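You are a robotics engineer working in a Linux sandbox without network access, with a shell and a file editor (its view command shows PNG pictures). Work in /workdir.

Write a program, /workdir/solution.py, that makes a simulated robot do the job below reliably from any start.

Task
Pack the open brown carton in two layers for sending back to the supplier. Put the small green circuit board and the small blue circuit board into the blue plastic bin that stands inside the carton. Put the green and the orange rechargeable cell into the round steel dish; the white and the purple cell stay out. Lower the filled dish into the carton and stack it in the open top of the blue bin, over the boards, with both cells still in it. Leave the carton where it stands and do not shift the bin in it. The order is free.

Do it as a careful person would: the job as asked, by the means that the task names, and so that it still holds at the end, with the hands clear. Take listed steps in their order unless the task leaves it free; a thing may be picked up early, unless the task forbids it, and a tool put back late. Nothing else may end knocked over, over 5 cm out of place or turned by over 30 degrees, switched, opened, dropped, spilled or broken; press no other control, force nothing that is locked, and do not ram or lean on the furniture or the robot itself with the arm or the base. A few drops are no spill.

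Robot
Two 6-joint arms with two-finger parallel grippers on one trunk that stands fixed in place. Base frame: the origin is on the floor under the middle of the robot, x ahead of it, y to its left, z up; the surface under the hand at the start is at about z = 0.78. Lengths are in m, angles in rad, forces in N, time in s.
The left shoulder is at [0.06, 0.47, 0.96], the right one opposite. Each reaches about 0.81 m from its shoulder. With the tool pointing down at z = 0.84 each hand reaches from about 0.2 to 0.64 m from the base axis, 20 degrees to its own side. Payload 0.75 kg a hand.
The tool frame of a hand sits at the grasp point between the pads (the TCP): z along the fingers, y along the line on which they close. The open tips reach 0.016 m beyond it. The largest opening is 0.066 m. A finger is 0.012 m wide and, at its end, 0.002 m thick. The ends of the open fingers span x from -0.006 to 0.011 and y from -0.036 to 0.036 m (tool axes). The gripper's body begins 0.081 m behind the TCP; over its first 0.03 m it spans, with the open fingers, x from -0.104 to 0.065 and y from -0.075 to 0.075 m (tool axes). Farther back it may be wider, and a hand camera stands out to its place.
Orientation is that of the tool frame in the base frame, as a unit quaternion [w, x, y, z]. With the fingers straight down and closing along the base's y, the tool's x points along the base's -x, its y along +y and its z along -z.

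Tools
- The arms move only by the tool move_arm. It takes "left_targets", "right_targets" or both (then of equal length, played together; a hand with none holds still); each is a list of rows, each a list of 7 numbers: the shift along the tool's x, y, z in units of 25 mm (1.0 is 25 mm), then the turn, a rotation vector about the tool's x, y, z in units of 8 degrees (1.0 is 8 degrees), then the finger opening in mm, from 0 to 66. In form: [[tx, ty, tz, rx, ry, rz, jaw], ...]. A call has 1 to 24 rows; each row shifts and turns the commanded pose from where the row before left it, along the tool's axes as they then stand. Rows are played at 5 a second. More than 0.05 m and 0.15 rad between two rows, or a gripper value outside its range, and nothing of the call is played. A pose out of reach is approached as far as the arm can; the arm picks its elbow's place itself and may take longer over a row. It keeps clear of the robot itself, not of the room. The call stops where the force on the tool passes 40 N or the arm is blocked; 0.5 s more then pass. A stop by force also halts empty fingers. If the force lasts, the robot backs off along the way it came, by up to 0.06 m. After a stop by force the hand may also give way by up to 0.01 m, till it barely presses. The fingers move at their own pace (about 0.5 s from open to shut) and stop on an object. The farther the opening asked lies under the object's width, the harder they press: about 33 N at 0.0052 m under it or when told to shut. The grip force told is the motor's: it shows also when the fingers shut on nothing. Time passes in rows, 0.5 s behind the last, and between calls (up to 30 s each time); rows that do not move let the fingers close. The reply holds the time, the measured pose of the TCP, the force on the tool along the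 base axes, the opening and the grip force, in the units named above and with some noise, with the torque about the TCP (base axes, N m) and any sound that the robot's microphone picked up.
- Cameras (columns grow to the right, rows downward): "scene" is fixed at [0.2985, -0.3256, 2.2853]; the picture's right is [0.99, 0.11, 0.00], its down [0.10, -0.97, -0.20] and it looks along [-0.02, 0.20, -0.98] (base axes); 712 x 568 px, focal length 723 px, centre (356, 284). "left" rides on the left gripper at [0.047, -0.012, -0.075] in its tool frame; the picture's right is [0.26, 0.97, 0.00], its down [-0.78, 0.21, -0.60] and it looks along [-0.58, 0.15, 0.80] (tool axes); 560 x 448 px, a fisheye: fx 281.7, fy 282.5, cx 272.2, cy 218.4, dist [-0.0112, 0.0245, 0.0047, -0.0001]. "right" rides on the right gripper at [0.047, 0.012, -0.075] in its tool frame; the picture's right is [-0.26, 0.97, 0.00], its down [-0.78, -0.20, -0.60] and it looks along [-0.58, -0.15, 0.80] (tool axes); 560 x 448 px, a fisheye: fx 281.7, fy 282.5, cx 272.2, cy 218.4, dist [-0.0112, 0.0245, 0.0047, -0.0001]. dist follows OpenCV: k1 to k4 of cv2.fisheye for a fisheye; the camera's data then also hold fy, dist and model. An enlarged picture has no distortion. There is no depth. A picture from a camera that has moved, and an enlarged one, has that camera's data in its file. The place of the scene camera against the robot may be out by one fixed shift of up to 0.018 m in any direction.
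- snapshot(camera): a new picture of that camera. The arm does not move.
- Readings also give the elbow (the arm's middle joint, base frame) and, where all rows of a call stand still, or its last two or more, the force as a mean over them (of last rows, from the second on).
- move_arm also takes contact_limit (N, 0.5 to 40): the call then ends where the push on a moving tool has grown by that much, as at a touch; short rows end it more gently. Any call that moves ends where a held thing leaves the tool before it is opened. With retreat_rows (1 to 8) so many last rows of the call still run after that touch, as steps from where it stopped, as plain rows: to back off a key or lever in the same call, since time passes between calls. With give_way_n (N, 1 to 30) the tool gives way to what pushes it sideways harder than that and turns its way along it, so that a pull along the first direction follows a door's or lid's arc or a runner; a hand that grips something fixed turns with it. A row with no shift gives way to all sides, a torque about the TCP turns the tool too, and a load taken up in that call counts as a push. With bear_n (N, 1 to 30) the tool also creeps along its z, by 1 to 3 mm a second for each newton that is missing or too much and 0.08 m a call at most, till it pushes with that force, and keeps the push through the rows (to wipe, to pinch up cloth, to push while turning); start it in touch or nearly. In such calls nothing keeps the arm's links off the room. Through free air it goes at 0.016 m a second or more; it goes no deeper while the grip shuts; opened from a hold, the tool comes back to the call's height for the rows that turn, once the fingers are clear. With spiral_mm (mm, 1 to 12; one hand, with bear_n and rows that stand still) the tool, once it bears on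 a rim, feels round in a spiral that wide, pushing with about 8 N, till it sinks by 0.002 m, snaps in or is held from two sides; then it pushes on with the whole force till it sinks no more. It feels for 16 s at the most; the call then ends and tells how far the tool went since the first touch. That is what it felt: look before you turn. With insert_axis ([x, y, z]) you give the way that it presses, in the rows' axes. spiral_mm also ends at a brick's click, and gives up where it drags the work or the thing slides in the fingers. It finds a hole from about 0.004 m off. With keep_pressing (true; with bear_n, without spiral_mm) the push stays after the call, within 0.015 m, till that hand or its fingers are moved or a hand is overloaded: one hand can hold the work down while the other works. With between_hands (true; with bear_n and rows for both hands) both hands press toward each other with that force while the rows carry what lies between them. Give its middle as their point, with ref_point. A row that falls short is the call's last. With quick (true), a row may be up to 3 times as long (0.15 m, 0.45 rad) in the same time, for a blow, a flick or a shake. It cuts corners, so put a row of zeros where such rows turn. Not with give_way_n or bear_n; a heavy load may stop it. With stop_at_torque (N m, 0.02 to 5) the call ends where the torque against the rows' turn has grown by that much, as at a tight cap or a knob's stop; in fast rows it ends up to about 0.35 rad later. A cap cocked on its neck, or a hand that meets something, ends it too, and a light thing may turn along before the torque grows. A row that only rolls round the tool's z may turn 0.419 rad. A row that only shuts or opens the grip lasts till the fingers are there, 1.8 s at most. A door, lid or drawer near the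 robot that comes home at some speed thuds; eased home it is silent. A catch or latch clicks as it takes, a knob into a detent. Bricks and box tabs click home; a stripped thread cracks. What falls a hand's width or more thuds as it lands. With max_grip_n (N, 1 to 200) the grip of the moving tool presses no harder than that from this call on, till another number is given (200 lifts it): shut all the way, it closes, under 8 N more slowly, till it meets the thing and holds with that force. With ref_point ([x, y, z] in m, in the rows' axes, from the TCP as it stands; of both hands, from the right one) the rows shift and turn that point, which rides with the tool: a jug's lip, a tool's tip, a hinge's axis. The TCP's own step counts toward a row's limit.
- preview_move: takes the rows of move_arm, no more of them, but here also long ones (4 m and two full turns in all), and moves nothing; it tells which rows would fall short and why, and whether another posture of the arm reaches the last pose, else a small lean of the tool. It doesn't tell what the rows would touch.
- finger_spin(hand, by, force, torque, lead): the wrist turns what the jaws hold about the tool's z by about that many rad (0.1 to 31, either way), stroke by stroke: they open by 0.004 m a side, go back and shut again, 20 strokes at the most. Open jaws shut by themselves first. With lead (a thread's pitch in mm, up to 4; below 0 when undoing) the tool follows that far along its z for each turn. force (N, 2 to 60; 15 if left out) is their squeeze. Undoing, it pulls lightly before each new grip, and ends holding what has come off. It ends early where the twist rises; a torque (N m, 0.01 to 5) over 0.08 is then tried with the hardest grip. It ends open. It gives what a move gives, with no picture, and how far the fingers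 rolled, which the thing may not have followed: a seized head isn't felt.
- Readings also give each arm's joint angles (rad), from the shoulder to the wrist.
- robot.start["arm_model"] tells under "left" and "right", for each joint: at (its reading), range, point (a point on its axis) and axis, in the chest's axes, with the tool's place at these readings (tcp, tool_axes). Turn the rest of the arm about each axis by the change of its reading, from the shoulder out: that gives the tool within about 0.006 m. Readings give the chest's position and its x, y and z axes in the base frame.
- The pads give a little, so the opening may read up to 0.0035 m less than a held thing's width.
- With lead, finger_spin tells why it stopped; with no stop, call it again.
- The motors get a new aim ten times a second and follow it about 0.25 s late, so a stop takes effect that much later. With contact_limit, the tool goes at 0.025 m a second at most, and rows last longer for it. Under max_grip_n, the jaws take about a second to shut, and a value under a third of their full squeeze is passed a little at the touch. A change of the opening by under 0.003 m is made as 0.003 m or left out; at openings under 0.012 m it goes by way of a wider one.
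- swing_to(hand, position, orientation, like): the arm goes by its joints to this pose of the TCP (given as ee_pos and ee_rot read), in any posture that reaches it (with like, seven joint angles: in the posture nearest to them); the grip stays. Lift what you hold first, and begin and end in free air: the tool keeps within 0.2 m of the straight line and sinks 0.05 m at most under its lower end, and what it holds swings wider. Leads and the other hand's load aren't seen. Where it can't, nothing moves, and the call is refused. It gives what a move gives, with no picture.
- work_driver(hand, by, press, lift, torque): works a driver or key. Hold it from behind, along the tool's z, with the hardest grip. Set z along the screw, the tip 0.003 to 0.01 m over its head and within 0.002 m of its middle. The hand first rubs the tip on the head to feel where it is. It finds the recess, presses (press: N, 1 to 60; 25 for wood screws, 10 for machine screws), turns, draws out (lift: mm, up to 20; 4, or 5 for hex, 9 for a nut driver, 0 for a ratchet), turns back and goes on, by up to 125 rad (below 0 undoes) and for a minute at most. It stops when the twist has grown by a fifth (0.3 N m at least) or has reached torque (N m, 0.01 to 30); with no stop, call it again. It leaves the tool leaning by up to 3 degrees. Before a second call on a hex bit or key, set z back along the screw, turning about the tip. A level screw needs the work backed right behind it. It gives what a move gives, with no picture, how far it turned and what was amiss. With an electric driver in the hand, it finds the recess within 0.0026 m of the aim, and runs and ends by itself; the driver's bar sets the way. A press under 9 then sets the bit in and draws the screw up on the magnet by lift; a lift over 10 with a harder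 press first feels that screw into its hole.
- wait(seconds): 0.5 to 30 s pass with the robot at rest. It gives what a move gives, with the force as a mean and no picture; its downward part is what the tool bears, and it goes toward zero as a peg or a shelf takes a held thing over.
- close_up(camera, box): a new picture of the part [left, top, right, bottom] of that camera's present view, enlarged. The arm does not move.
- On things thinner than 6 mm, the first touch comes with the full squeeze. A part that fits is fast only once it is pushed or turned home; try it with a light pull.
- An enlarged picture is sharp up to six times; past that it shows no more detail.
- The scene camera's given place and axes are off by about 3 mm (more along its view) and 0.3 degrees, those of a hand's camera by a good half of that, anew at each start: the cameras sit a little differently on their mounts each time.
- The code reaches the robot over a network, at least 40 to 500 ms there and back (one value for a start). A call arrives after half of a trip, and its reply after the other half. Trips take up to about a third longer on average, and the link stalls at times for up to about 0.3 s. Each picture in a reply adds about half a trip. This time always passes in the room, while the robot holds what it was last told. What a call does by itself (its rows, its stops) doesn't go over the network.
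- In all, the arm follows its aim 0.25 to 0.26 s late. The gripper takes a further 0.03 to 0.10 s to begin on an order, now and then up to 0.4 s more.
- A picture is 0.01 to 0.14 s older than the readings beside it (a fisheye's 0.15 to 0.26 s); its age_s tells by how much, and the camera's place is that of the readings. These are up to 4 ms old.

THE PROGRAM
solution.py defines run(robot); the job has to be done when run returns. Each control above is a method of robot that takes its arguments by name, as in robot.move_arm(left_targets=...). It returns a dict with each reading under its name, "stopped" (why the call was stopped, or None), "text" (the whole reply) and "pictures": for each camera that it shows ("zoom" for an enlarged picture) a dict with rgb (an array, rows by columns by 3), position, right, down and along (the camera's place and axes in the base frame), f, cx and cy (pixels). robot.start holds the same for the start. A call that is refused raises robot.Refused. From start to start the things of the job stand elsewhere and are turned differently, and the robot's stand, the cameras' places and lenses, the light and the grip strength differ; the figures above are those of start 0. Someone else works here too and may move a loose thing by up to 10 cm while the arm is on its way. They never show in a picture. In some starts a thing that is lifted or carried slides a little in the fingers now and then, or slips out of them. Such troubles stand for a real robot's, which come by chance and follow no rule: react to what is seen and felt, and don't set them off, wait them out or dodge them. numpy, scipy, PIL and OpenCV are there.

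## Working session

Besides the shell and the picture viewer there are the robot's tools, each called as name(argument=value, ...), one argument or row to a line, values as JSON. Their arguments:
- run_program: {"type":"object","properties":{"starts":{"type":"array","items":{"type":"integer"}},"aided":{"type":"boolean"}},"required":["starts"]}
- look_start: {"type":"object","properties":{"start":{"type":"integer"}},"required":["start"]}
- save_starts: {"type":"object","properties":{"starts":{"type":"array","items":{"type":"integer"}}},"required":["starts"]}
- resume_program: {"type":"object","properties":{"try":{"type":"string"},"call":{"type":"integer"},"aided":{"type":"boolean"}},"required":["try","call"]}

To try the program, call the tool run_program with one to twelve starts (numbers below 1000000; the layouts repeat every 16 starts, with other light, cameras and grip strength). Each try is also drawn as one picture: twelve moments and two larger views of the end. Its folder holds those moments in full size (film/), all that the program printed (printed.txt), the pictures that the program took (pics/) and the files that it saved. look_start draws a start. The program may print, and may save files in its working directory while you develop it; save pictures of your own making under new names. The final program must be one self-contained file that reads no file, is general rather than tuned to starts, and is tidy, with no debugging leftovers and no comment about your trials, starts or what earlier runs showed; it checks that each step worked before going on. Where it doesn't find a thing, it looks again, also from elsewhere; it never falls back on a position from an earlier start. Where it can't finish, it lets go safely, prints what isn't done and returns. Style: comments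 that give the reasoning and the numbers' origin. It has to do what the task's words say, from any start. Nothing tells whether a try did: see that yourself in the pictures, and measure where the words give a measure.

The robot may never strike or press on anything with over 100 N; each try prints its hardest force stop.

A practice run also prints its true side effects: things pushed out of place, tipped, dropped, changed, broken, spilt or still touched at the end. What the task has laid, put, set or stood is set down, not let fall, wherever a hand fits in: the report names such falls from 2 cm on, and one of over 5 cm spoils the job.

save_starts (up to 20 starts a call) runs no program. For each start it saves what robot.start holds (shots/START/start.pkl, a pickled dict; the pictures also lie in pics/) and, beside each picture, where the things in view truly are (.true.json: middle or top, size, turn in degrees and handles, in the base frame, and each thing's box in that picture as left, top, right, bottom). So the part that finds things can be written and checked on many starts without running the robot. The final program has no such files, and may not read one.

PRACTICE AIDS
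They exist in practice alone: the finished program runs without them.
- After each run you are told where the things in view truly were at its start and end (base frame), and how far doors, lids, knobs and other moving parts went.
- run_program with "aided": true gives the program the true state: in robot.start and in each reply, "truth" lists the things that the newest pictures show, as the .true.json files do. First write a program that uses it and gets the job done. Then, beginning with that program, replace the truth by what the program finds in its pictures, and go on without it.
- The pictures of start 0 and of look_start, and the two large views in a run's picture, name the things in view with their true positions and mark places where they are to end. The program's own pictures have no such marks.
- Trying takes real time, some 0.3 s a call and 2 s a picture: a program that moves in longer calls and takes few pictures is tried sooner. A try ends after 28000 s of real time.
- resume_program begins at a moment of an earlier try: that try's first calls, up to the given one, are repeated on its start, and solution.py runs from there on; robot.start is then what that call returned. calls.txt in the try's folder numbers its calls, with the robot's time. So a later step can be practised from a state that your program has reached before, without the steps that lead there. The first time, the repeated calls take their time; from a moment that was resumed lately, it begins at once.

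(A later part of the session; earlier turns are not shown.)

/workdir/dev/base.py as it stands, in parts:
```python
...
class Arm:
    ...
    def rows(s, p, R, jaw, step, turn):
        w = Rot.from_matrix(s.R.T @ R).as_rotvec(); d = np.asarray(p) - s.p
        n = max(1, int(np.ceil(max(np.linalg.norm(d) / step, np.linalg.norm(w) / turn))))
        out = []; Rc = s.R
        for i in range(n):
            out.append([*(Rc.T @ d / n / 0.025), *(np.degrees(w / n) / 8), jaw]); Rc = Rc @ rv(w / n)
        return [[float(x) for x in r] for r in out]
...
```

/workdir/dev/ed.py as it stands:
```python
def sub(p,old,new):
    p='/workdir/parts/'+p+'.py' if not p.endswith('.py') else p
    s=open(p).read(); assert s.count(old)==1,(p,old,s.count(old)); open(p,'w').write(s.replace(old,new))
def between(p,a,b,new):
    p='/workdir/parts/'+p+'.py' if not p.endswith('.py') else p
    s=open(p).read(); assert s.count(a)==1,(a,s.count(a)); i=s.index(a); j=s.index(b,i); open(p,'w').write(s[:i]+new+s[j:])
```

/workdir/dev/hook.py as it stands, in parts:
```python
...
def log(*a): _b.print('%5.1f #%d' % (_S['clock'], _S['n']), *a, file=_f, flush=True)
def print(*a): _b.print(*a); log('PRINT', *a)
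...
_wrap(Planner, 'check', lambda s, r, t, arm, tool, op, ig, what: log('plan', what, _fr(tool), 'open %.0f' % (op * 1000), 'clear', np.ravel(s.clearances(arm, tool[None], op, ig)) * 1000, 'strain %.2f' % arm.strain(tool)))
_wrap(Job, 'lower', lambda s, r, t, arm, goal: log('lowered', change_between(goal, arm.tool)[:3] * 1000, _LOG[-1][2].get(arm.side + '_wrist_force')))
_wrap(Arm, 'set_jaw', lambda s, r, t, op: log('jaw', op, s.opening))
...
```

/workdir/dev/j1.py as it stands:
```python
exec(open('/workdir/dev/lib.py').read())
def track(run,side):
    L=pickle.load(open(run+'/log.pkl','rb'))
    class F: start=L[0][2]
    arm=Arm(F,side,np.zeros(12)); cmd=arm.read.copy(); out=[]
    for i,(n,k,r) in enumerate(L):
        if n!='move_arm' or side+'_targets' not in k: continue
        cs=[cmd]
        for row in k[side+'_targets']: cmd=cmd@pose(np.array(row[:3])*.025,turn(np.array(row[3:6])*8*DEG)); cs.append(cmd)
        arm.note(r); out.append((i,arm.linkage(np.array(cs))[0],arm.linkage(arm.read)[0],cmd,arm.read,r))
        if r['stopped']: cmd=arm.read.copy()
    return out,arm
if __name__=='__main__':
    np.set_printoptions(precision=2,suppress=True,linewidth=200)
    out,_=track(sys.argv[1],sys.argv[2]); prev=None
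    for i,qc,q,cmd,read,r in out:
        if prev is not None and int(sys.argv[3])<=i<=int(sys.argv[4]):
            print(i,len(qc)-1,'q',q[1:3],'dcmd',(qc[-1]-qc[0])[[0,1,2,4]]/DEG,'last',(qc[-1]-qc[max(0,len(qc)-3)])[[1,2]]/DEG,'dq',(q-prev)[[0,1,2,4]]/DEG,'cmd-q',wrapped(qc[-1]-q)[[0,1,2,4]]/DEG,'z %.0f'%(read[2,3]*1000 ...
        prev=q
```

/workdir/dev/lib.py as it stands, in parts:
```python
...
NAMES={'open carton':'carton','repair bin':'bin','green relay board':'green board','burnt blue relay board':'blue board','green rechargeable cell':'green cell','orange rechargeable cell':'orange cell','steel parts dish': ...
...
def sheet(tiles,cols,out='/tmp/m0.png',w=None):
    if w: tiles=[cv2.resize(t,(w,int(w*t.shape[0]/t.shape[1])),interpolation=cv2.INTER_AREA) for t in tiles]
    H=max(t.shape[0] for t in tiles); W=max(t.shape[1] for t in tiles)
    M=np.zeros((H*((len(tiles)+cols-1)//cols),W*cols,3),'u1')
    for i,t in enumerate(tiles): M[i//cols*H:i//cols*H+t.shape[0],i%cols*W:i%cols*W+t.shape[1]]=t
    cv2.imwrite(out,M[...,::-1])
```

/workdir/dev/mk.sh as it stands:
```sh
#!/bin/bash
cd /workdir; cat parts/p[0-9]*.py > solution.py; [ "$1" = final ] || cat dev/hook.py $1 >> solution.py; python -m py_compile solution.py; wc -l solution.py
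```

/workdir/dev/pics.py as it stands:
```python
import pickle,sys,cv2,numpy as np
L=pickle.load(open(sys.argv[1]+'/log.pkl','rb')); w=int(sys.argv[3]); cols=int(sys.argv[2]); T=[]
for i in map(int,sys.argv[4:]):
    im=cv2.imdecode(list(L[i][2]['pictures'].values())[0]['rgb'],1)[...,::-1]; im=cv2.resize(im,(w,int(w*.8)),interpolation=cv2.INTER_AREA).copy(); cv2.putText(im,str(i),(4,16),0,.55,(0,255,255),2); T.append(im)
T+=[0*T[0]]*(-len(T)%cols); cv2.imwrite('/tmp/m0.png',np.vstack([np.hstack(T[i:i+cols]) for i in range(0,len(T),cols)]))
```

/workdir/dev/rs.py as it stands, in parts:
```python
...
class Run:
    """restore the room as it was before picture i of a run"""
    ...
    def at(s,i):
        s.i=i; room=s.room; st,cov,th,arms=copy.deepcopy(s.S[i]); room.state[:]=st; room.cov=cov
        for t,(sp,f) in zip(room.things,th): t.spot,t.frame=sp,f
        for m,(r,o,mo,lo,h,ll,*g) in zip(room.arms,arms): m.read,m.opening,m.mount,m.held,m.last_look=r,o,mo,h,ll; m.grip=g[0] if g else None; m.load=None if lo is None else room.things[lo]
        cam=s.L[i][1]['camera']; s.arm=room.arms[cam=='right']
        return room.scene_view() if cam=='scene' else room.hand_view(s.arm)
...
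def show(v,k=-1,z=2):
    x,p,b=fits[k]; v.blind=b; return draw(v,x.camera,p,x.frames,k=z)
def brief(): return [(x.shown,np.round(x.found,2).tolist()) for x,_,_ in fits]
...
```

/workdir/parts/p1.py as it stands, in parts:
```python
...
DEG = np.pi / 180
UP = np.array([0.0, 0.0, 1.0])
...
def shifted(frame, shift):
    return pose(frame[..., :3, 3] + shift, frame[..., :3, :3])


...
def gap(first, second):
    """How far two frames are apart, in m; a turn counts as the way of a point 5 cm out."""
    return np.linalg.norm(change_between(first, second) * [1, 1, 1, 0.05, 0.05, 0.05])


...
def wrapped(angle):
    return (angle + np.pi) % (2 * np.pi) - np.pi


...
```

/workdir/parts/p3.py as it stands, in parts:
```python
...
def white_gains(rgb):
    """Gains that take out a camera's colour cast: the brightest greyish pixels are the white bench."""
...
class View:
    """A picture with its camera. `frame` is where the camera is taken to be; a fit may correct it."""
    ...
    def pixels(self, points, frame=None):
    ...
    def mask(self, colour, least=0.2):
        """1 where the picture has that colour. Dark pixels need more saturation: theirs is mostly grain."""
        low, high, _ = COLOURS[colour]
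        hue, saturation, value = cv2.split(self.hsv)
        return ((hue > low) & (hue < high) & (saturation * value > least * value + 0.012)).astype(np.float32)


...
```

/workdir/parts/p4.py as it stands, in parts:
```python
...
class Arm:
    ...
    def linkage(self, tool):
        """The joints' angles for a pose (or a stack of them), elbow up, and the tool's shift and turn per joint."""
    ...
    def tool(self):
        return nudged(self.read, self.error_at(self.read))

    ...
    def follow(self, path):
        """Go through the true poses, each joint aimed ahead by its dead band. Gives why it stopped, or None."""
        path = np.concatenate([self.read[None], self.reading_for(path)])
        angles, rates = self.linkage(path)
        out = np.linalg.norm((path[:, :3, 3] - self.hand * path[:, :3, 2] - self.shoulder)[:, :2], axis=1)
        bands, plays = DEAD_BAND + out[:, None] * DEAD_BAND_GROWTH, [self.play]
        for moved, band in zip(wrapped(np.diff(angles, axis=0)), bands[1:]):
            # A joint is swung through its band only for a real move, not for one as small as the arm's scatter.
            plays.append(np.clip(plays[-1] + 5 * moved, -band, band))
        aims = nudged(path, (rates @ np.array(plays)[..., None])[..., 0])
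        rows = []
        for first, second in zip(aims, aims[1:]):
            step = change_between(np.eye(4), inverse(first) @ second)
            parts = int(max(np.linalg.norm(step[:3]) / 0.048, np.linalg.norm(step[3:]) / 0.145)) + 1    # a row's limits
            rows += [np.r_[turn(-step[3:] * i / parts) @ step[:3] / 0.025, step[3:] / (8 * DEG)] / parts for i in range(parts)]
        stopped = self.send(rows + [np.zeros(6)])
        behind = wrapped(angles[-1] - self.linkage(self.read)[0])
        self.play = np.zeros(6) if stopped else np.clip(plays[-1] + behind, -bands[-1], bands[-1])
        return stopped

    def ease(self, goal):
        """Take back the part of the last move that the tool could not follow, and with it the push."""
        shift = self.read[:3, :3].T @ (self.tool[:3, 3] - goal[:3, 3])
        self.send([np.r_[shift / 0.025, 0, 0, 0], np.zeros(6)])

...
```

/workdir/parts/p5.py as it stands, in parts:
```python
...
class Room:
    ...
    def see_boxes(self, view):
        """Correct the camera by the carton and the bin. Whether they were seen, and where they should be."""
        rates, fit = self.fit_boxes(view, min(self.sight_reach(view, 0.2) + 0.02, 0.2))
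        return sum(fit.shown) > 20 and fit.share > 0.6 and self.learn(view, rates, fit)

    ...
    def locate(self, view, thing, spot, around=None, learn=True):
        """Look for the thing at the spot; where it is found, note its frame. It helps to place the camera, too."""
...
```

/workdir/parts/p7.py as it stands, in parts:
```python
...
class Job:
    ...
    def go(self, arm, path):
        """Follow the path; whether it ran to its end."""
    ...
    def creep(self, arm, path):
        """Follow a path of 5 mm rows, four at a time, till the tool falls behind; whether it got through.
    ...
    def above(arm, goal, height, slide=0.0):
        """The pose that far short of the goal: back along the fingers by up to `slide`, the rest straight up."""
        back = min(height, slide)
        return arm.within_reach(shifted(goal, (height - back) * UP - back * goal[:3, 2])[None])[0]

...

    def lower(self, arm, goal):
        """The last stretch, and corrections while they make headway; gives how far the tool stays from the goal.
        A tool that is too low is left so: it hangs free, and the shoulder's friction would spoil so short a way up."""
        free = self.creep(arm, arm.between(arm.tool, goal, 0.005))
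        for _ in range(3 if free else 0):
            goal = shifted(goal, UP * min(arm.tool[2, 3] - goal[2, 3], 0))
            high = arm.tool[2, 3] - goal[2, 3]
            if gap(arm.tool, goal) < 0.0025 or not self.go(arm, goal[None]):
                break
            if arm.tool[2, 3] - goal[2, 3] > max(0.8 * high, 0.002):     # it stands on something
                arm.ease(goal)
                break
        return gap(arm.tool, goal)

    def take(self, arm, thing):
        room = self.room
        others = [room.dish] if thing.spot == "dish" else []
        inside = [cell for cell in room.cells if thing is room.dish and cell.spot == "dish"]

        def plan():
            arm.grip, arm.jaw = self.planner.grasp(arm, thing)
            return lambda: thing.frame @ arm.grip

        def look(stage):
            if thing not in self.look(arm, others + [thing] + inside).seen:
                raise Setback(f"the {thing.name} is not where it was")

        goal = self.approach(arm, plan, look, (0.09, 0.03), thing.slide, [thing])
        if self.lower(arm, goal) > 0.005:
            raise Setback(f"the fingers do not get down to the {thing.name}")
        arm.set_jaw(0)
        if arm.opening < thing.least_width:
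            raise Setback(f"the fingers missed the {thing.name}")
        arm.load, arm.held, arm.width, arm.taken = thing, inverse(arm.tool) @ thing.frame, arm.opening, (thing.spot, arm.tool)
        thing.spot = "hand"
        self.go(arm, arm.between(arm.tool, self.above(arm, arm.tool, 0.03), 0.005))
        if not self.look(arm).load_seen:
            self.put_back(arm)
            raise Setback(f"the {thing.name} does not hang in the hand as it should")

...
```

```bash
cd /workdir; cat > dev/j3.py <<'E'
import sys; runs=sys.argv[1:]; sys.argv=['x']
exec(open('/workdir/dev/j1.py').read().split("if __name__")[0])
np.set_printoptions(precision=2,suppress=True,linewidth=200)
for run in runs:
  for side in ('left','right'):
    out,arm=track(run,side); rows=[]; prev=None
    for i,qc,q,cmd,read,r in out:
        if r['stopped']: prev=None; continue
        d=wrapped(qc[-1]-q)/DEG
        if prev is not None and len(qc)<=7 and abs(r[side+'_wrist_force'][2])<14:
            rows.append(np.r_[d,prev[0],wrapped(q-prev[1])/DEG,prev[2],np.linalg.norm((read[:3,3]-arm.hand*read[:3,2]-arm.shoulder)[:2])])
        prev=(d,q,wrapped(q-prev[1])/DEG if prev is not None else np.zeros(6))
    R=np.array(rows)
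    if len(R)<10: continue
    print(run,side,len(R))
    for j in range(6):
        s=''
        for sg in (1,-1):
            m=R[:,12+j]*sg>0.4
            both=m&(R[:,18+j]*sg>0.4)
            if m.sum()>2: s+='  %+d n%2d mean %5.2f sd %.2f'%(sg,m.sum(),R[m,j].mean(),R[m,j].std())+(' rel sd %.2f'%(R[both,j]-R[both,6+j]).std() if both.sum()>2 else '')
        print('  j',j,s, ' all %.2f %.2f'%(R[:,j].mean(),R[:,j].std()))
E
python dev/j3.py runs/013_start0 runs/014_start0 runs/014_start13
```

```text
runs/013_start0 left 88
  j 0   +1 n 3 mean -0.39 sd 0.68  -1 n 3 mean -0.15 sd 0.10  all -0.05 0.21
  j 1   +1 n56 mean  0.71 sd 0.29 rel sd 0.30  -1 n 3 mean -1.73 sd 0.58  all 0.22 1.00
  j 2   +1 n54 mean  0.48 sd 0.37 rel sd 0.44  -1 n16 mean -0.08 sd 0.75 rel sd 0.76  all 0.35 0.51
  j 3   +1 n 4 mean  1.01 sd 0.73  -1 n13 mean  0.32 sd 0.72 rel sd 0.17  all 0.48 0.62
  j 4   +1 n15 mean -0.08 sd 0.56 rel sd 0.54  -1 n57 mean -0.38 sd 0.33 rel sd 0.33  all -0.29 0.39
  j 5   +1 n15 mean -0.29 sd 0.65 rel sd 0.34  -1 n13 mean -0.60 sd 0.58 rel sd 0.10  all -0.40 0.53
runs/013_start0 right 53
  j 0   +1 n12 mean  0.11 sd 0.17 rel sd 0.14  -1 n 8 mean -0.23 sd 0.16 rel sd 0.11  all -0.08 0.23
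  j 1   +1 n36 mean  0.39 sd 0.24 rel sd 0.34  -1 n 5 mean -1.20 sd 0.26  all 0.04 0.70
  j 2   +1 n30 mean  0.29 sd 0.22 rel sd 0.28  -1 n 4 mean -0.56 sd 0.26  all 0.12 0.45
  j 3   +1 n25 mean -0.40 sd 0.31 rel sd 0.23  -1 n 4 mean -0.41 sd 0.35  all -0.49 0.33
  j 4   +1 n 6 mean  0.25 sd 0.27 rel sd 0.41  -1 n37 mean -0.28 sd 0.25 rel sd 0.35  all -0.18 0.33
  j 5   +1 n 9 mean  0.38 sd 0.48  -1 n26 mean  0.31 sd 0.34 rel sd 0.37  all 0.36 0.40
runs/014_start0 left 44
  j 0   +1 n 4 mean -0.48 sd 0.42 rel sd 0.22  -1 n 3 mean -0.59 sd 0.95  all -0.06 0.38
  j 1   +1 n29 mean  0.61 sd 0.32 rel sd 0.24  -1 n 5 mean -1.78 sd 0.44  all 0.11 1.02
  j 2   +1 n26 mean  0.84 sd 0.49 rel sd 0.43  -1 n 7 mean  0.10 sd 0.78 rel sd 0.60  all 0.66 0.73
  j 3   +1 n 7 mean  0.55 sd 0.80  -1 n 7 mean  0.28 sd 0.54  all 0.40 0.61
  j 4   +1 n 8 mean -0.07 sd 0.46 rel sd 0.29  -1 n31 mean -0.62 sd 0.38 rel sd 0.35  all -0.51 0.45
  j 5   +1 n10 mean -0.16 sd 0.68 rel sd 0.17  -1 n 6 mean -0.57 sd 0.38  all -0.30 0.53
runs/014_start0 right 44
  j 0   +1 n 9 mean  0.05 sd 0.18 rel sd 0.25  -1 n 8 mean -0.17 sd 0.26 rel sd 0.15  all -0.12 0.23
  j 1   +1 n28 mean  0.67 sd 0.22 rel sd 0.20  -1 n 7 mean -0.70 sd 0.36 rel sd 0.14  all 0.39 0.62
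  j 2   +1 n27 mean  0.34 sd 0.31 rel sd 0.28  -1 n 6 mean -0.37 sd 0.28 rel sd 0.25  all 0.22 0.38
  j 3   +1 n16 mean -0.14 sd 0.35 rel sd 0.23  -1 n 3 mean -0.04 sd 0.68  all -0.10 0.45
  j 4   +1 n 4 mean  0.17 sd 0.38 rel sd 0.29  -1 n32 mean -0.57 sd 0.22 rel sd 0.23  all -0.50 0.33
  j 5   +1 n11 mean -0.08 sd 0.26 rel sd 0.24  -1 n13 mean  0.07 sd 0.31 rel sd 0.29  all 0.03 0.34
runs/014_start13 left 41
  j 0   all 0.16 0.31
  j 1   +1 n30 mean  0.38 sd 0.16 rel sd 0.19  -1 n 3 mean -1.82 sd 0.19  all 0.21 0.70
  j 2   +1 n31 mean  0.44 sd 0.27 rel sd 0.40  -1 n 3 mean -0.10 sd 0.16 rel sd 0.29  all 0.39 0.39
  j 3   -1 n 7 mean -0.29 sd 0.28 rel sd 0.21  all 0.30 0.64
  j 4   -1 n34 mean -0.16 sd 0.25 rel sd 0.35  all -0.14 0.29
  j 5   +1 n10 mean  0.39 sd 0.24 rel sd 0.28  -1 n13 mean  0.03 sd 0.17 rel sd 0.24  all -0.08 0.52
runs/014_start13 right 48
  j 0   +1 n 5 mean -0.13 sd 0.10 rel sd 0.06  -1 n 5 mean -0.23 sd 0.04  all -0.02 0.18
  j 1   +1 n33 mean  0.73 sd 0.39 rel sd 0.29  -1 n 5 mean -1.99 sd 0.90 rel sd 0.16  all 0.25 1.16
  j 2   +1 n31 mean  0.41 sd 0.36 rel sd 0.37  -1 n 9 mean -0.13 sd 0.51 rel sd 0.41  all 0.31 0.45
  j 3   +1 n18 mean -0.14 sd 0.43 rel sd 0.32  -1 n 4 mean -0.04 sd 0.47  all -0.07 0.41
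  j 4   +1 n 7 mean -0.10 sd 0.38 rel sd 0.46  -1 n38 mean -0.40 sd 0.43 rel sd 0.47  all -0.34 0.43
  j 5   +1 n 7 mean -0.43 sd 0.17 rel sd 0.18  -1 n16 mean -0.13 sd 0.44 rel sd 0.43  all -0.20 0.37
```

```bash
cd /workdir; python - <<'E'
exec(open('dev/ed.py').read())
sub('p4','''        behind = wrapped(angles[-1] - self.linkage(self.read)[0])
        self.play = np.zeros(6) if stopped else np.clip(plays[-1] + behind, -bands[-1], bands[-1])
''','''        self.play = np.zeros(6) if stopped else plays[-1]
''')
between('p7','    def lower(self','    def take(','''    def lower(self, arm, goal, slide=0.0):
        """The last stretch; gives how far the tool stays from the goal. It is lined up 1 cm short, and after that
        only the height is made good, since the fingers may be touching. A tool that is too low is left so."""
        free = all(self.creep(arm, arm.between(arm.tool, stop, 0.005)) for stop in (self.above(arm, goal, 0.01, slide), goal))
        for _ in range(2):
            high = arm.tool[2, 3] - goal[2, 3]
            if not free or high < 0.002:
                break
            down = shifted(arm.tool, -high * UP)
            free = self.go(arm, down[None])
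            if free and arm.tool[2, 3] - goal[2, 3] > 0.8 * high:       # it stands on something
                arm.ease(down)
                break
        return gap(arm.tool, shifted(goal, UP * min(arm.tool[2, 3] - goal[2, 3], 0)))

''')
sub('p7','if self.lower(arm, goal) > 0.005:','if self.lower(arm, goal, thing.slide) > 0.005:')
sub('dev/hook.py','lambda s, r, t, arm, goal: log(\'lowered\'','lambda s, r, t, arm, goal, *a: log(\'lowered\'')
E
for r in runs/014_start0 runs/014_start13; do grep -e "cell dish" -e "cell bin" -e PRINT $r/log.txt | cut -c1-200; echo; done
```

```text
207.7 #152   locate green cell dish True ['31:1.00'] [ 273.9 -315.4  801. ] yaw -142 tilt 0.1 true [ 276. -315.  801.] yaw -53.0 tilt 45 z [0.791, 0.811]
210.9 #156   locate green cell dish True ['51:1.00'] [ 271.4 -315.2  801. ] yaw -142 tilt 0.0 true [ 276. -315.  801.] yaw -53.0 tilt 45 z [0.791, 0.811]
233.4 #172   locate green cell dish True ['13:1.00'] [ 272.7 -316.2  801. ] yaw -141 tilt 0.0 true [ 276. -315.  801.] yaw -53.0 tilt 45 z [0.791, 0.811]
238.4 #176   locate green cell dish True ['20:0.90'] [ 273.8 -316.9  801. ] yaw -143 tilt 0.1 true [ 276. -315.  801.] yaw -53.0 tilt 45 z [0.791, 0.811]
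246.4 #182   locate orange cell dish True ['30:1.00'] [ 246.9 -285.5  801. ] yaw 35 tilt 0.1 true [ 248. -285.  801.] yaw 125.0 tilt 45 z [0.791, 0.811]
249.7 #186   locate green cell dish True ['51:1.00'] [ 271.4 -315.3  801. ] yaw -142 tilt 0.0 true [ 276. -315.  801.] yaw -53.0 tilt 45 z [0.791, 0.811]
249.7 #187   locate orange cell dish True ['51:1.00'] [ 244.8 -284.1  801. ] yaw 35 tilt 0.0 true [ 248. -285.  801.] yaw 125.0 tilt 45 z [0.791, 0.811]
254.6 #191   locate green cell dish True ['26:1.00'] [ 272.7 -312.5  801. ] yaw -142 tilt 0.1 true [ 276. -315.  801.] yaw -53.0 tilt 45 z [0.791, 0.811]
254.6 #191   locate orange cell dish True ['24:1.00'] [ 245.8 -280.9  801. ] yaw 35 tilt 0.0 true [ 248. -285.  801.] yaw 125.0 tilt 45 z [0.791, 0.811]
259.6 #195   locate green cell dish True ['28:0.82'] [ 273.3 -313.2  801. ] yaw -143 tilt 0.1 true [ 276. -315.  801.] yaw -53.0 tilt 45 z [0.791, 0.811]
259.6 #195   locate orange cell dish False ['33:0.24', '32:0.31']  true [ 248. -285.  801.] yaw 125.0 tilt 45 z [0.791, 0.811]
264.1 #199   locate green cell dish True ['31:0.87'] [ 273.1 -313.4  800.9] yaw -142 tilt 0.1 true [ 276. -315.  801.] yaw -53.0 tilt 45 z [0.791, 0.811]
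264.1 #199   locate orange cell dish True ['31:0.97'] [ 246.9 -281.4  801.1] yaw 34 tilt 0.1 true [ 248. -285.  801.] yaw 125.0 tilt 45 z [0.791, 0.811]
299.8 #221   locate green cell dish True ['51:0.94'] [357.1  31.6 893.6] yaw 146 tilt 3.3 true [363.  30. 890.] yaw -122.0 tilt 72 z [0.881, 0.9]
299.8 #222   locate orange cell dish False ['51:0.55', '52:0.54']  true [373.  41. 890.] yaw -125.0 tilt 175 z [0.882, 0.898]
299.8 #223   locate orange cell dish False ['51:0.55', '52:0.54']  true [373.  41. 890.] yaw -125.0 tilt 175 z [0.882, 0.898]
299.8 #227   locate orange cell bin False ['16:0.25', '13:0.54', '8:0.50']  true [373.  41. 890.] yaw -125.0 tilt 175 z [0.882, 0.898]
299.8 #228   locate orange cell bin True ['18:0.17', '13:0.62'] [298.  -24.6 795. ] yaw 7 tilt 0.0 true [373.  41. 890.] yaw -125.0 tilt 175 z [0.882, 0.898]
299.8 #228 PRINT Setback: the right hand has no room or reach to take the orange cell
299.8 #231   locate green cell dish True ['51:0.94'] [357.1  31.6 893.6] yaw 146 tilt 3.3 true [363.  30. 890.] yaw -122.0 tilt 72 z [0.881, 0.9]
299.8 #232   locate orange cell bin False ['8:0.50', '13:0.46', '0:0.00']  true [373.  41. 890.] yaw -125.0 tilt 175 z [0.882, 0.898]
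299.8 #233   locate orange cell bin False ['8:0.50', '4:0.75', '9:0.00']  true [373.  41. 890.] yaw -125.0 tilt 175 z [0.882, 0.898]
299.8 #234   locate orange cell bin False ['23:0.00', '1:0.00', '0:0.00']  true [373.  41. 890.] yaw -125.0 tilt 175 z [0.882, 0.898]
299.8 #238   locate orange cell dish False ['51:0.51', '51:0.43']  true [373.  41. 890.] yaw -125.0 tilt 175 z [0.882, 0.898]
299.8 #239   locate orange cell dish False ['51:0.51', '51:0.47']  true [373.  41. 890.] yaw -125.0 tilt 175 z [0.882, 0.898]
310.5 #241   locate orange cell bin False ['6:0.50', '5:0.40', '0:0.00']  true [373.  41. 890.] yaw -125.0 tilt 175 z [0.882, 0.898]
310.5 #241   locate orange cell dish False ['16:0.19']  true [373.  41. 890.] yaw -125.0 tilt 175 z [0.882, 0.898]
313.0 #243   locate orange cell bin False []  true [373.  41. 890.] yaw -125.0 tilt 175 z [0.882, 0.898]
313.0 #243   locate orange cell dish False []  true [373.  41. 890.] yaw -125.0 tilt 175 z [0.882, 0.898]
315.5 #245   locate orange cell bin False []  true [373.  41. 890.] yaw -125.0 tilt 175 z [0.882, 0.898]
315.5 #245   locate orange cell dish False ['6:0.00']  true [373.  41. 890.] yaw -125.0 tilt 175 z [0.882, 0.898]
317.6 #247   locate orange cell bin False []  true [373.  41. 890.] yaw -125.0 tilt 175 z [0.882, 0.898]
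317.6 #247   locate orange cell dish False []  true [373.  41. 890.] yaw -125.0 tilt 175 z [0.882, 0.898]
319.7 #249   locate orange cell bin False []  true [373.  41. 890.] yaw -125.0 tilt 175 z [0.882, 0.898]
319.7 #249   locate orange cell dish False []  true [373.  41. 890.] yaw -125.0 tilt 175 z [0.882, 0.898]
326.0 #252   locate orange cell bin False []  true [373.  41. 890.] yaw -125.0 tilt 175 z [0.882, 0.898]
326.0 #252   locate orange cell dish False ['20:0.55']  true [373.  41. 890.] yaw -125.0 tilt 175 z [0.882, 0.898]
328.6 #254   locate orange cell bin False []  true [373.  41. 890.] yaw -125.0 tilt 175 z [0.882, 0.898]
328.6 #254   locate orange cell dish False ['14:0.14']  true [373.  41. 890.] yaw -125.0 tilt 175 z [0.882, 0.898]
330.9 #256   locate orange cell bin False []  true [373.  41. 890.] yaw -125.0 tilt 175 z [0.882, 0.898]
330.9 #256   locate orange cell dish False []  true [373.  41. 890.] yaw -125.0 tilt 175 z [0.882, 0.898]
333.0 #258   locate orange cell bin False []  true [373.  41. 890.] yaw -125.0 tilt 175 z [0.882, 0.898]
333.0 #258   locate orange cell dish False []  true [373.  41. 890.] yaw -125.0 tilt 175 z [0.882, 0.898]
335.1 #260   locate orange cell bin False []  true [373.  41. 890.] yaw -125.0 tilt 175 z [0.882, 0.898]
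335.1 #260   locate orange cell dish False []  true [373.  41. 890.] yaw -125.0 tilt 175 z [0.882, 0.898]
336.9 #261 PRINT Setback: the orange cell is not to be seen
336.9 #264   locate green cell dish True ['52:0.96'] [357.2  31.7 893.5] yaw 146 tilt 3.3 true [363.  30. 890.] yaw -122.0 tilt 72 z [0.881, 0.9]
336.9 #268   locate orange cell bin False ['7:0.57', '0:0.00', '14:0.21']  true [373.  41. 890.] yaw -125.0 tilt 175 z [0.882, 0.898]
336.9 #269   locate orange cell bin True ['17:0.29', '13:0.62'] [298. -25. 795.] yaw 6 tilt 0.0 true [373.  41. 890.] yaw -125.0 tilt 175 z [0.882, 0.898]
336.9 #269 PRINT Setback: the right hand has no room or reach to take the orange cell
336.9 #272   locate green cell dish True ['51:0.94'] [357.1  31.7 893.5] yaw 146 tilt 3.3 true [363.  30. 890.] yaw -122.0 tilt 72 z [0.881, 0.9]
336.9 #273   locate orange cell bin True ['13:0.62'] [279.6 -10.2 795. ] yaw 95 tilt 0.0 true [373.  41. 890.] yaw -125.0 tilt 175 z [0.882, 0.898]
336.9 #273 PRINT Not done: the orange cell is not in its place in the dish.

 56.5 #34 PRINT Setback: the green board is not where it was
284.8 #168   locate green cell dish True ['29:1.00'] [ 322.3 -239.5  800.9] yaw 135 tilt 0.0 true [ 321. -237.  801.] yaw 45.0 tilt 86 z [0.794, 0.809]
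289.2 #172   locate green cell dish True ['51:0.88'] [ 321.1 -240.4  801. ] yaw 135 tilt 0.0 true [ 321. -237.  801.] yaw 45.0 tilt 86 z [0.794, 0.809]
311.7 #187 PRINT Setback: the fingers do not get down to the orange cell
316.4 #191   locate green cell dish True ['51:0.88'] [ 321.2 -240.5  801. ] yaw 135 tilt 0.0 true [ 321. -237.  801.] yaw 45.0 tilt 86 z [0.794, 0.809]
336.5 #203 PRINT Setback: the fingers do not get down to the orange cell
341.3 #207   locate green cell dish True ['51:0.90'] [ 321.3 -240.5  801. ] yaw 135 tilt 0.0 true [ 321. -237.  801.] yaw 45.0 tilt 86 z [0.794, 0.809]
375.2 #226   locate green cell dish True ['26:0.92'] [ 321.6 -239.2  801. ] yaw 134 tilt 0.0 true [ 321. -237.  801.] yaw 45.0 tilt 86 z [0.794, 0.809]
381.5 #230   locate green cell dish True ['23:1.00'] [ 322.  -239.7  801. ] yaw 136 tilt 0.1 true [ 321. -237.  801.] yaw 45.0 tilt 86 z [0.794, 0.809]
391.3 #236   locate orange cell dish True ['30:0.93'] [ 352.7 -210.1  801. ] yaw 132 tilt 0.1 true [ 353. -209.  801.] yaw 42.0 tilt 45 z [0.791, 0.811]
396.5 #240   locate green cell dish True ['51:0.90'] [ 321.6 -240.6  801. ] yaw 135 tilt 0.0 true [ 321. -237.  801.] yaw 45.0 tilt 84 z [0.793, 0.809]
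396.5 #241   locate orange cell dish True ['51:0.88'] [ 352.7 -211.8  801. ] yaw 132 tilt 0.0 true [ 353. -209.  801.] yaw 42.0 tilt 45 z [0.791, 0.811]
406.1 #247   locate green cell dish True ['26:1.00'] [ 322.2 -240.6  800.9] yaw 134 tilt 0.3 true [ 321. -237.  801.] yaw 45.0 tilt 84 z [0.793, 0.809]
406.1 #247   locate orange cell dish True ['24:1.00'] [ 352.9 -211.9  800.6] yaw 132 tilt 0.3 true [ 353. -209.  801.] yaw 42.0 tilt 45 z [0.791, 0.811]
412.4 #251   locate green cell dish True ['30:0.80'] [ 321.9 -239.9  801. ] yaw 135 tilt 0.1 true [ 321. -237.  801.] yaw 45.0 tilt 84 z [0.793, 0.809]
412.4 #251   locate orange cell dish False ['26:0.35']  true [ 353. -209.  801.] yaw 42.0 tilt 45 z [0.791, 0.811]
416.8 #254   locate green cell dish True ['32:0.75'] [ 321.7 -238.8  801. ] yaw 135 tilt 0.1 true [ 321. -237.  801.] yaw 45.0 tilt 84 z [0.793, 0.809]
416.8 #254   locate orange cell dish False ['26:0.38']  true [ 353. -209.  801.] yaw 42.0 tilt 45 z [0.791, 0.811]
460.9 #277   locate green cell dish True ['49:0.90'] [383.   97.2 899.9] yaw 91 tilt 1.5 true [383. 100. 896.] yaw 7.0 tilt 75 z [0.886, 0.905]
460.9 #278   locate orange cell dish True ['51:0.63'] [396.9  98.2 899.9] yaw 92 tilt 1.5 true [397. 100. 895.] yaw -179.0 tilt 166 z [0.886, 0.905]
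```

```bash
cd /workdir; python dev/pics.py runs/014_start0 3 520 195 221 252 ; cp /tmp/m0.png /tmp/m1.png; python dev/pics.py runs/014_start13 3 520 251 271 278; python -c "
import cv2,numpy as np
cv2.imwrite('/tmp/m0.png',np.vstack([cv2.imread('/tmp/m1.png'),cv2.imread('/tmp/m0.png')]))"; grep -n "#27[0-9]" runs/014_start13/log.txt | cut -c1-150
```

```text
285:451.1 #270 jaw 0.0132 0.0133
286:454.9 #273 look right [ 281.8   50.9 1017.9] yaw 125 tilt 18.4 open 13.3 off [ 2.  -0.2  0.4 -4.7 -1.5 -2.3] []
287:454.9 #273   boxes True ['91:0.99'] [338.4  99.1   1.2 338.5  97.6   4.3]
288:454.9 #273   locate dish bin True ['110:0.90'] [345.2  96.7 874.6] yaw 7 tilt 1.3 true [346.  98. 896.] yaw 47.0 tilt 2 z [0.872, 0.92]
289:460.9 #276   locate dish bin True ['330:0.97'] [346.4  95.5 878.7] yaw 5 tilt 1.5 true [346.  98. 896.] yaw 47.0 tilt 2 z [0.872, 0.92]
290:460.9 #277   locate green cell dish True ['49:0.90'] [383.   97.2 899.9] yaw 91 tilt 1.5 true [383. 100. 896.] yaw 7.0 tilt 75 z [0.886, 0.905]
291:460.9 #278   locate orange cell dish True ['51:0.63'] [396.9  98.2 899.9] yaw 92 tilt 1.5 true [397. 100. 895.] yaw -179.0 tilt 166 z [0.886, 0.90Traceback (most recent call last):
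  File "/workdir/dev/pics.py", line 4, in <module>
    im=cv2.imdecode(list(L[i][2]['pictures'].values())[0]['rgb'],1)[...,::-1]; im=cv2.resize(im,(w,int(w*.8)),interpolation=cv2.INTER_AREA).copy(); cv2.putText(im,str(i),(4,16),0,.55,(0,255,255),2); T.append(im)
                    ~~~~~~~~~~~~~~~~~~~~~~~~~~~~~~~~~~^^^
IndexError: list index out of range
```

View /tmp/m0.png

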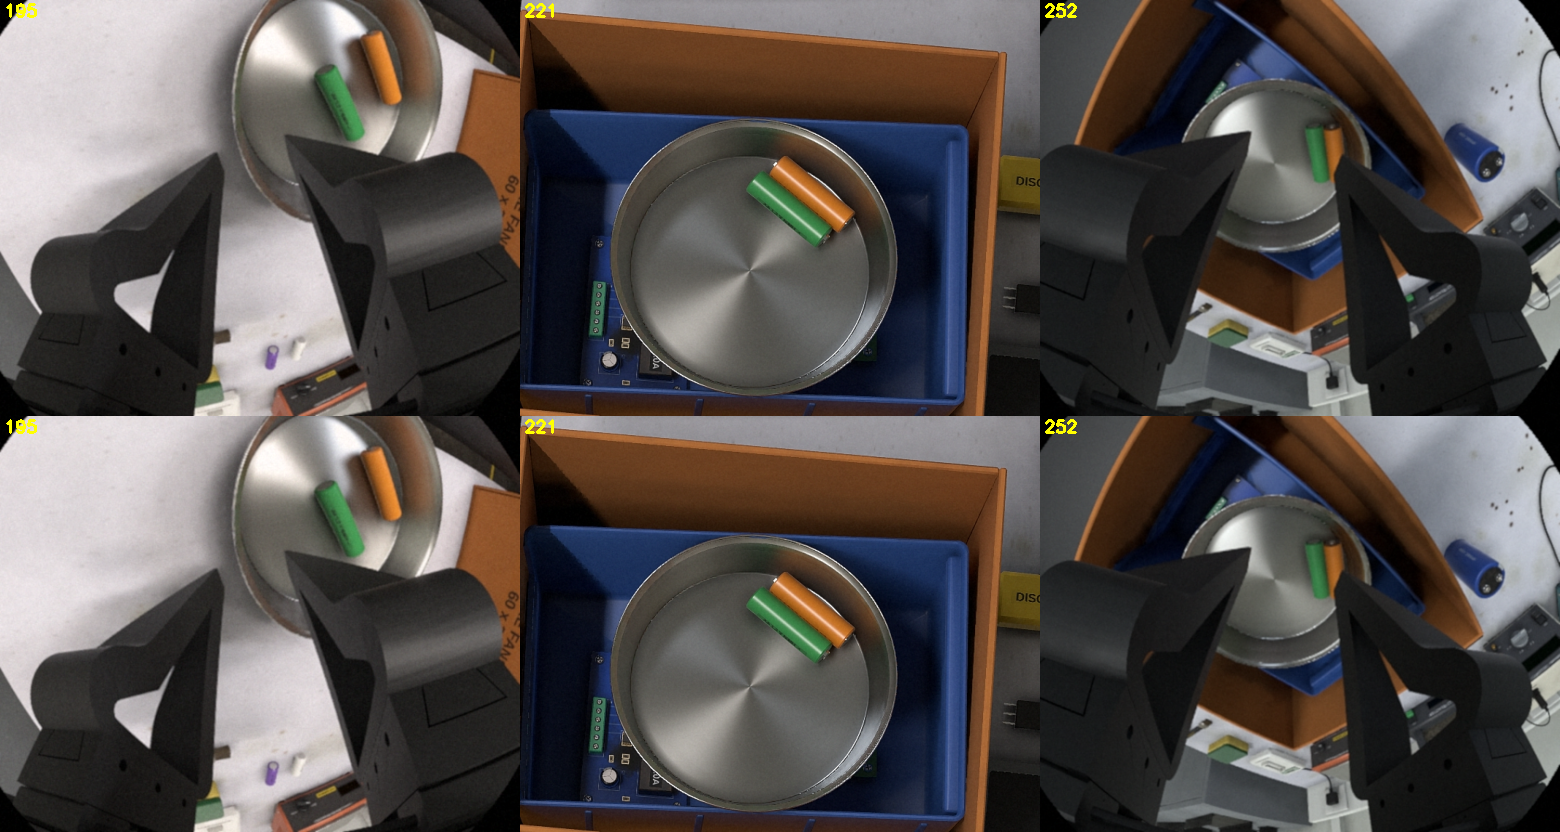

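```bash
cd /workdir; cat > /tmp/a.py <<'E'
exec(open('/workdir/dev/rs.py').read())
T=[]
for run,i,name in (('014_start0',195,'orange cell'),('014_start0',222,'orange cell'),('014_start13',251,'orange cell'),('014_start13',278,'orange cell')):
    R=Run(run); v=R.at(i); room=R.room; th=[t for t in room.things if t.name==name][0]
    if v.dist is not None: room.see_boxes(v); room.locate(v,room.dish,room.dish.spot,room.dish.frame[:3,3])
    fits.clear(); r=room.locate(v,th,'dish',learn=False); print(run,i,r,brief())
    x=fits[0][0]; c=v.pixels(x.frames[0][:3,3]).astype(int)
    k=3; im=show(v,0,k); h=90
    def crop(im): return cv2.copyMakeBorder(im,400,400,400,400,0)[400+(c[1]-h)*k:400+(c[1]+h)*k,400+(c[0]-h)*k:400+(c[0]+h)*k]
    T.append(crop(im))
    s=cv2.resize((np.dstack([v.mask('orange',.14),v.mask('orange',.45),v.mask('orange',.6)])*255).astype('u1'),None,fx=k,fy=k); T.append(crop(s))
sheet(T,4,w=380)
E
python /tmp/a.py
```

```text
014_start0 195 False [([33], [0.24]), ([32], [0.34])]
014_start0 222 False [([51], [0.55]), ([52], [0.54])]
014_start13 251 False [([26], [0.35])]
014_start13 278 True [([51], [0.63])]
```

View /tmp/m0.png

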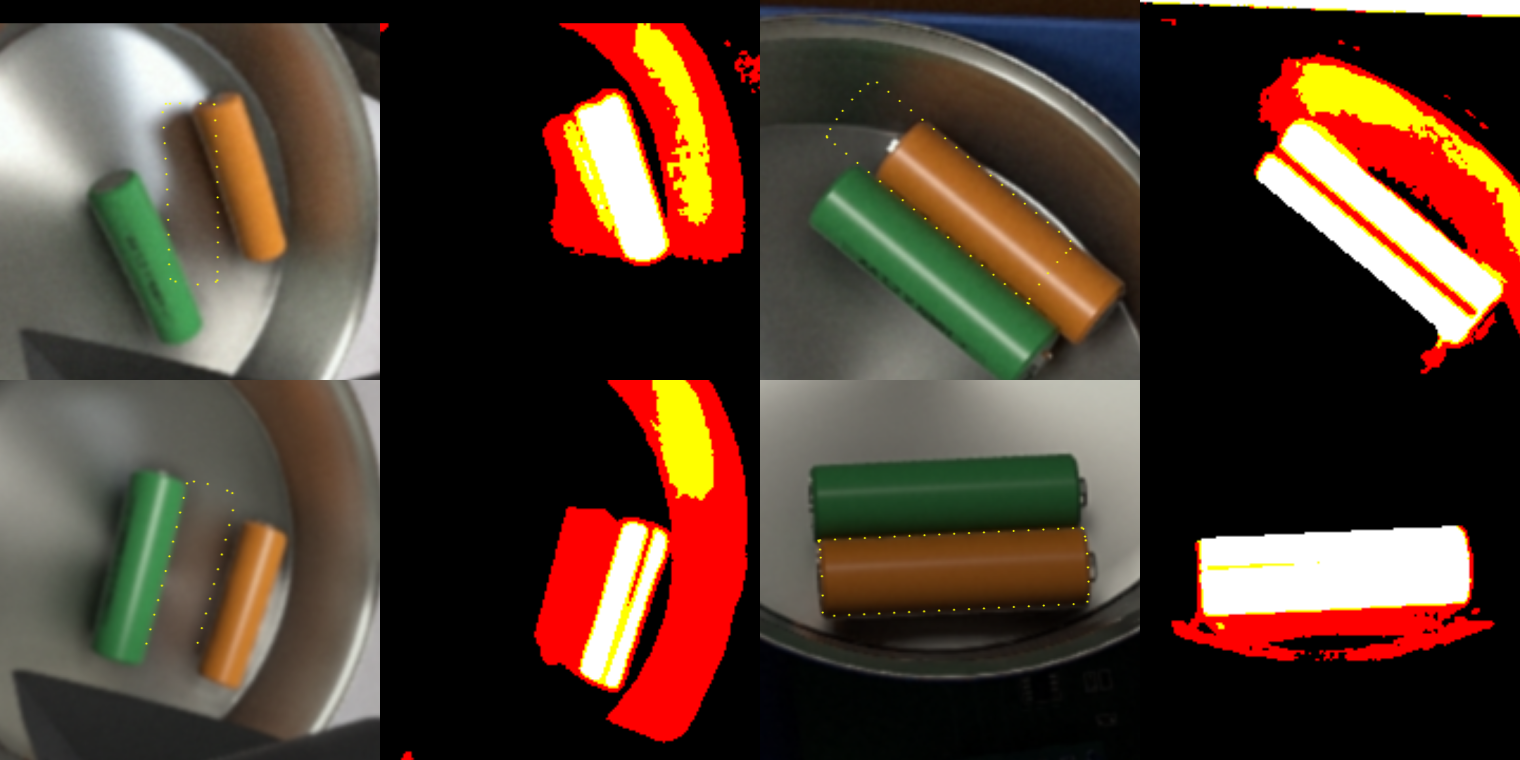

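```bash
cd /workdir; ls shots/0 shots/0/pics; cat > /tmp/a.py <<'E'
exec(open('/workdir/dev/lib.py').read())
np.set_printoptions(precision=2)
for s in range(20):
    st=pickle.load(open(f'/workdir/shots/{s}/start.pkl','rb')); out=''
    for cam in ('scene','left','right'):
        p=st['pictures'][cam]; v=View(p,white_gains(p['rgb']))
        tr=json.load(open(glob.glob(f'/workdir/shots/{s}/pics/*{cam}.true.json')[0])); tr=tr['things'] if isinstance(tr,dict) else tr
        for t in tr:
            n=NAMES.get(t['name'],'')
            if 'cell' in n:
                b=t.get('box') or t.get('box_px'); l,tp,r,bt=[int(x) for x in b]
                m=v.mask(n.split()[0],0.14)[max(tp,0):bt+1,max(l,0):r+1]>0; h=v.hsv[max(tp,0):bt+1,max(l,0):r+1][m]
                if len(h)>30: out+=f' {cam[0]}:{n[0]} S{np.percentile(h[:,1],[50,85])} V{np.percentile(h[:,2],85):.2f}'
    print(s,out)
E
python /tmp/a.py
```

```text
shots/0:
pics
start.pkl

shots/0/pics:
000_left.json
000_left.png
000_left.true.json
000_right.json
000_right.png
000_right.true.json
000_scene.json
000_scene.png
000_scene.true.json
0  s:g S[0.4  0.48] V0.50 s:o S[0.61 0.71] V0.77 l:g S[0.39 0.48] V0.62 l:o S[0.65 0.69] V0.56 r:g S[0.43 0.47] V0.57 r:o S[0.57 0.72] V0.83
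1  s:g S[0.44 0.47] V0.48 s:o S[0.62 0.68] V0.73 l:g S[0.41 0.49] V0.60 l:o S[0.54 0.65] V0.91 r:g S[0.43 0.49] V0.66 r:o S[0.56 0.65] V0.93
2  s:g S[0.43 0.48] V0.59 s:o S[0.66 0.72] V0.94 l:g S[0.41 0.47] V0.59 l:o S[0.53 0.66] V1.00 r:g S[0.46 0.5 ] V0.68 r:o S[0.51 0.58] V1.03Traceback (most recent call last):
  File "/tmp/a.py", line 11, in <module>
    b=t.get('box') or t.get('box_px'); l,tp,r,bt=[int(x) for x in b]
                                                                  ^
TypeError: 'NoneType' object is not iterable
```

```bash
cd /workdir; sed -i "s/            if 'cell' in n:/            if 'cell' in n and (t.get('box') or t.get('box_px')):/" /tmp/a.py; python /tmp/a.py | sed 's/S\[//g; s/\]//g' | tail -17; sed -n 1,30p dev/t5.py
```

```text
3  s:g 0.4  0.48 V0.43 s:o 0.54 0.65 V0.86 l:o 0.6 0.7 V0.86 r:g 0.43 0.49 V0.55
4  s:g 0.37 0.46 V0.57 s:o 0.49 0.6  V0.84 l:g 0.31 0.41 V0.55 l:o 0.52 0.63 V0.82 r:g 0.35 0.43 V0.66 r:o 0.57 0.64 V0.85
5  s:g 0.35 0.44 V0.55 s:o 0.58 0.65 V0.61 r:g 0.4  0.44 V0.71 r:o 0.6  0.76 V0.80
6  s:g 0.41 0.46 V0.41 s:o 0.62 0.71 V0.50 l:g 0.36 0.44 V0.61 r:g 0.43 0.47 V0.59 r:o 0.64 0.72 V0.72
7  s:g 0.44 0.49 V0.52 s:o 0.58 0.67 V0.66 l:g 0.42 0.5  V0.61 r:g 0.44 0.52 V0.56 r:o 0.65 0.76 V0.68
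8  s:g 0.42 0.46 V0.46 s:o 0.57 0.66 V0.68 r:g 0.44 0.51 V0.54 r:o 0.61 0.76 V0.78
9  s:g 0.39 0.45 V0.43 s:o 0.57 0.66 V0.65 l:o 0.62 0.74 V0.70 r:g 0.4  0.45 V0.63 r:o 0.65 0.72 V0.87
10  s:g 0.37 0.43 V0.51 s:o 0.59 0.74 V0.88 l:o 0.63 0.7  V0.91 r:g 0.38 0.44 V0.67 r:o 0.5  0.59 V0.95
11  s:g 0.39 0.45 V0.51 s:o 0.62 0.74 V0.76 l:o 0.56 0.7  V0.97 r:g 0.39 0.45 V0.65 r:o 0.6 0.7 V0.95
12  s:g 0.43 0.45 V0.50 s:o 0.64 0.71 V0.62 l:g 0.48 0.53 V0.41 l:o 0.63 0.75 V0.51 r:g 0.43 0.5  V0.71 r:o 0.59 0.72 V0.85
13  s:g 0.4  0.47 V0.25 s:o 0.66 0.75 V0.52 l:o 0.51 0.72 V0.79 r:g 0.42 0.48 V0.44 r:o 0.51 0.68 V0.82
14  s:g 0.4  0.45 V0.38 s:o 0.53 0.63 V0.78 l:o 0.58 0.73 V0.79 r:g 0.41 0.45 V0.50 r:o 0.57 0.71 V0.94
15  s:g 0.42 0.47 V0.34 s:o 0.61 0.72 V0.67 l:o 0.57 0.73 V0.74 r:g 0.42 0.46 V0.49 r:o 0.57 0.72 V0.91
16  s:g 0.42 0.47 V0.66 s:o 0.63 0.73 V0.93 l:g 0.4  0.47 V0.68 l:o 0.67 0.76 V0.54 r:g 0.4  0.44 V0.84 r:o 0.47 0.54 V0.92
17  s:g 0.42 0.48 V0.49 s:o 0.58 0.67 V0.75 l:g 0.44 0.5  V0.60 l:o 0.55 0.68 V0.90 r:g 0.4  0.45 V0.70 r:o 0.54 0.62 V0.94
18  s:g 0.36 0.45 V0.63 s:o 0.5  0.65 V0.94 l:g 0.39 0.47 V0.50 l:o 0.49 0.71 V0.90 r:g 0.44 0.51 V0.62
19  s:g 0.45 0.5  V0.38 s:o 0.6  0.71 V0.77 l:o 0.55 0.71 V0.73 r:g 0.42 0.5  V0.49
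exec(open('/workdir/dev/rs.py').read())
R=Run('013'); T=[]
for i in (317,320,328,331,346,349,364,367):
    if i not in R.S: continue
    v=R.at(i); arm=R.arm; th=arm.load
    if th is R.room.dish:
        p=inverse(R.S[317][3][1][4])[:3,3]; opts=th.grips(np.array([[np.arctan2(p[1],p[0]),f,0] for f in (0,1)]))[0]; g0=inverse(R.S[317][3][1][4])
    else: opts=th.grips(np.array([[s,0,0] for s in range(4)],float))[0]; g0=inverse(arm.held)
    arm.grip=min(opts,key=lambda o:gap(o,g0))
    fits.clear(); ok=R.room.see_load(v,arm); f=arm.tool@arm.held; t=R.truth(th.name); print(i,ok,brief(),place(f,UP*{'d':.021,'b':.011,'c':0}[th.name.split()[-1][0]])*1000,'%.1f'%tilt(f),t['centre'],t['tilt'],max(fits,key=lambda f:f[0].share)[0].x*[1e3,1e3,1e3,57,57,57])
    if i in (317,320,328): T.append(show(v,np.argmax([f[0].share for f in fits]),z=2)[:520,300:1000])
sheet(T,3,w=600)
```

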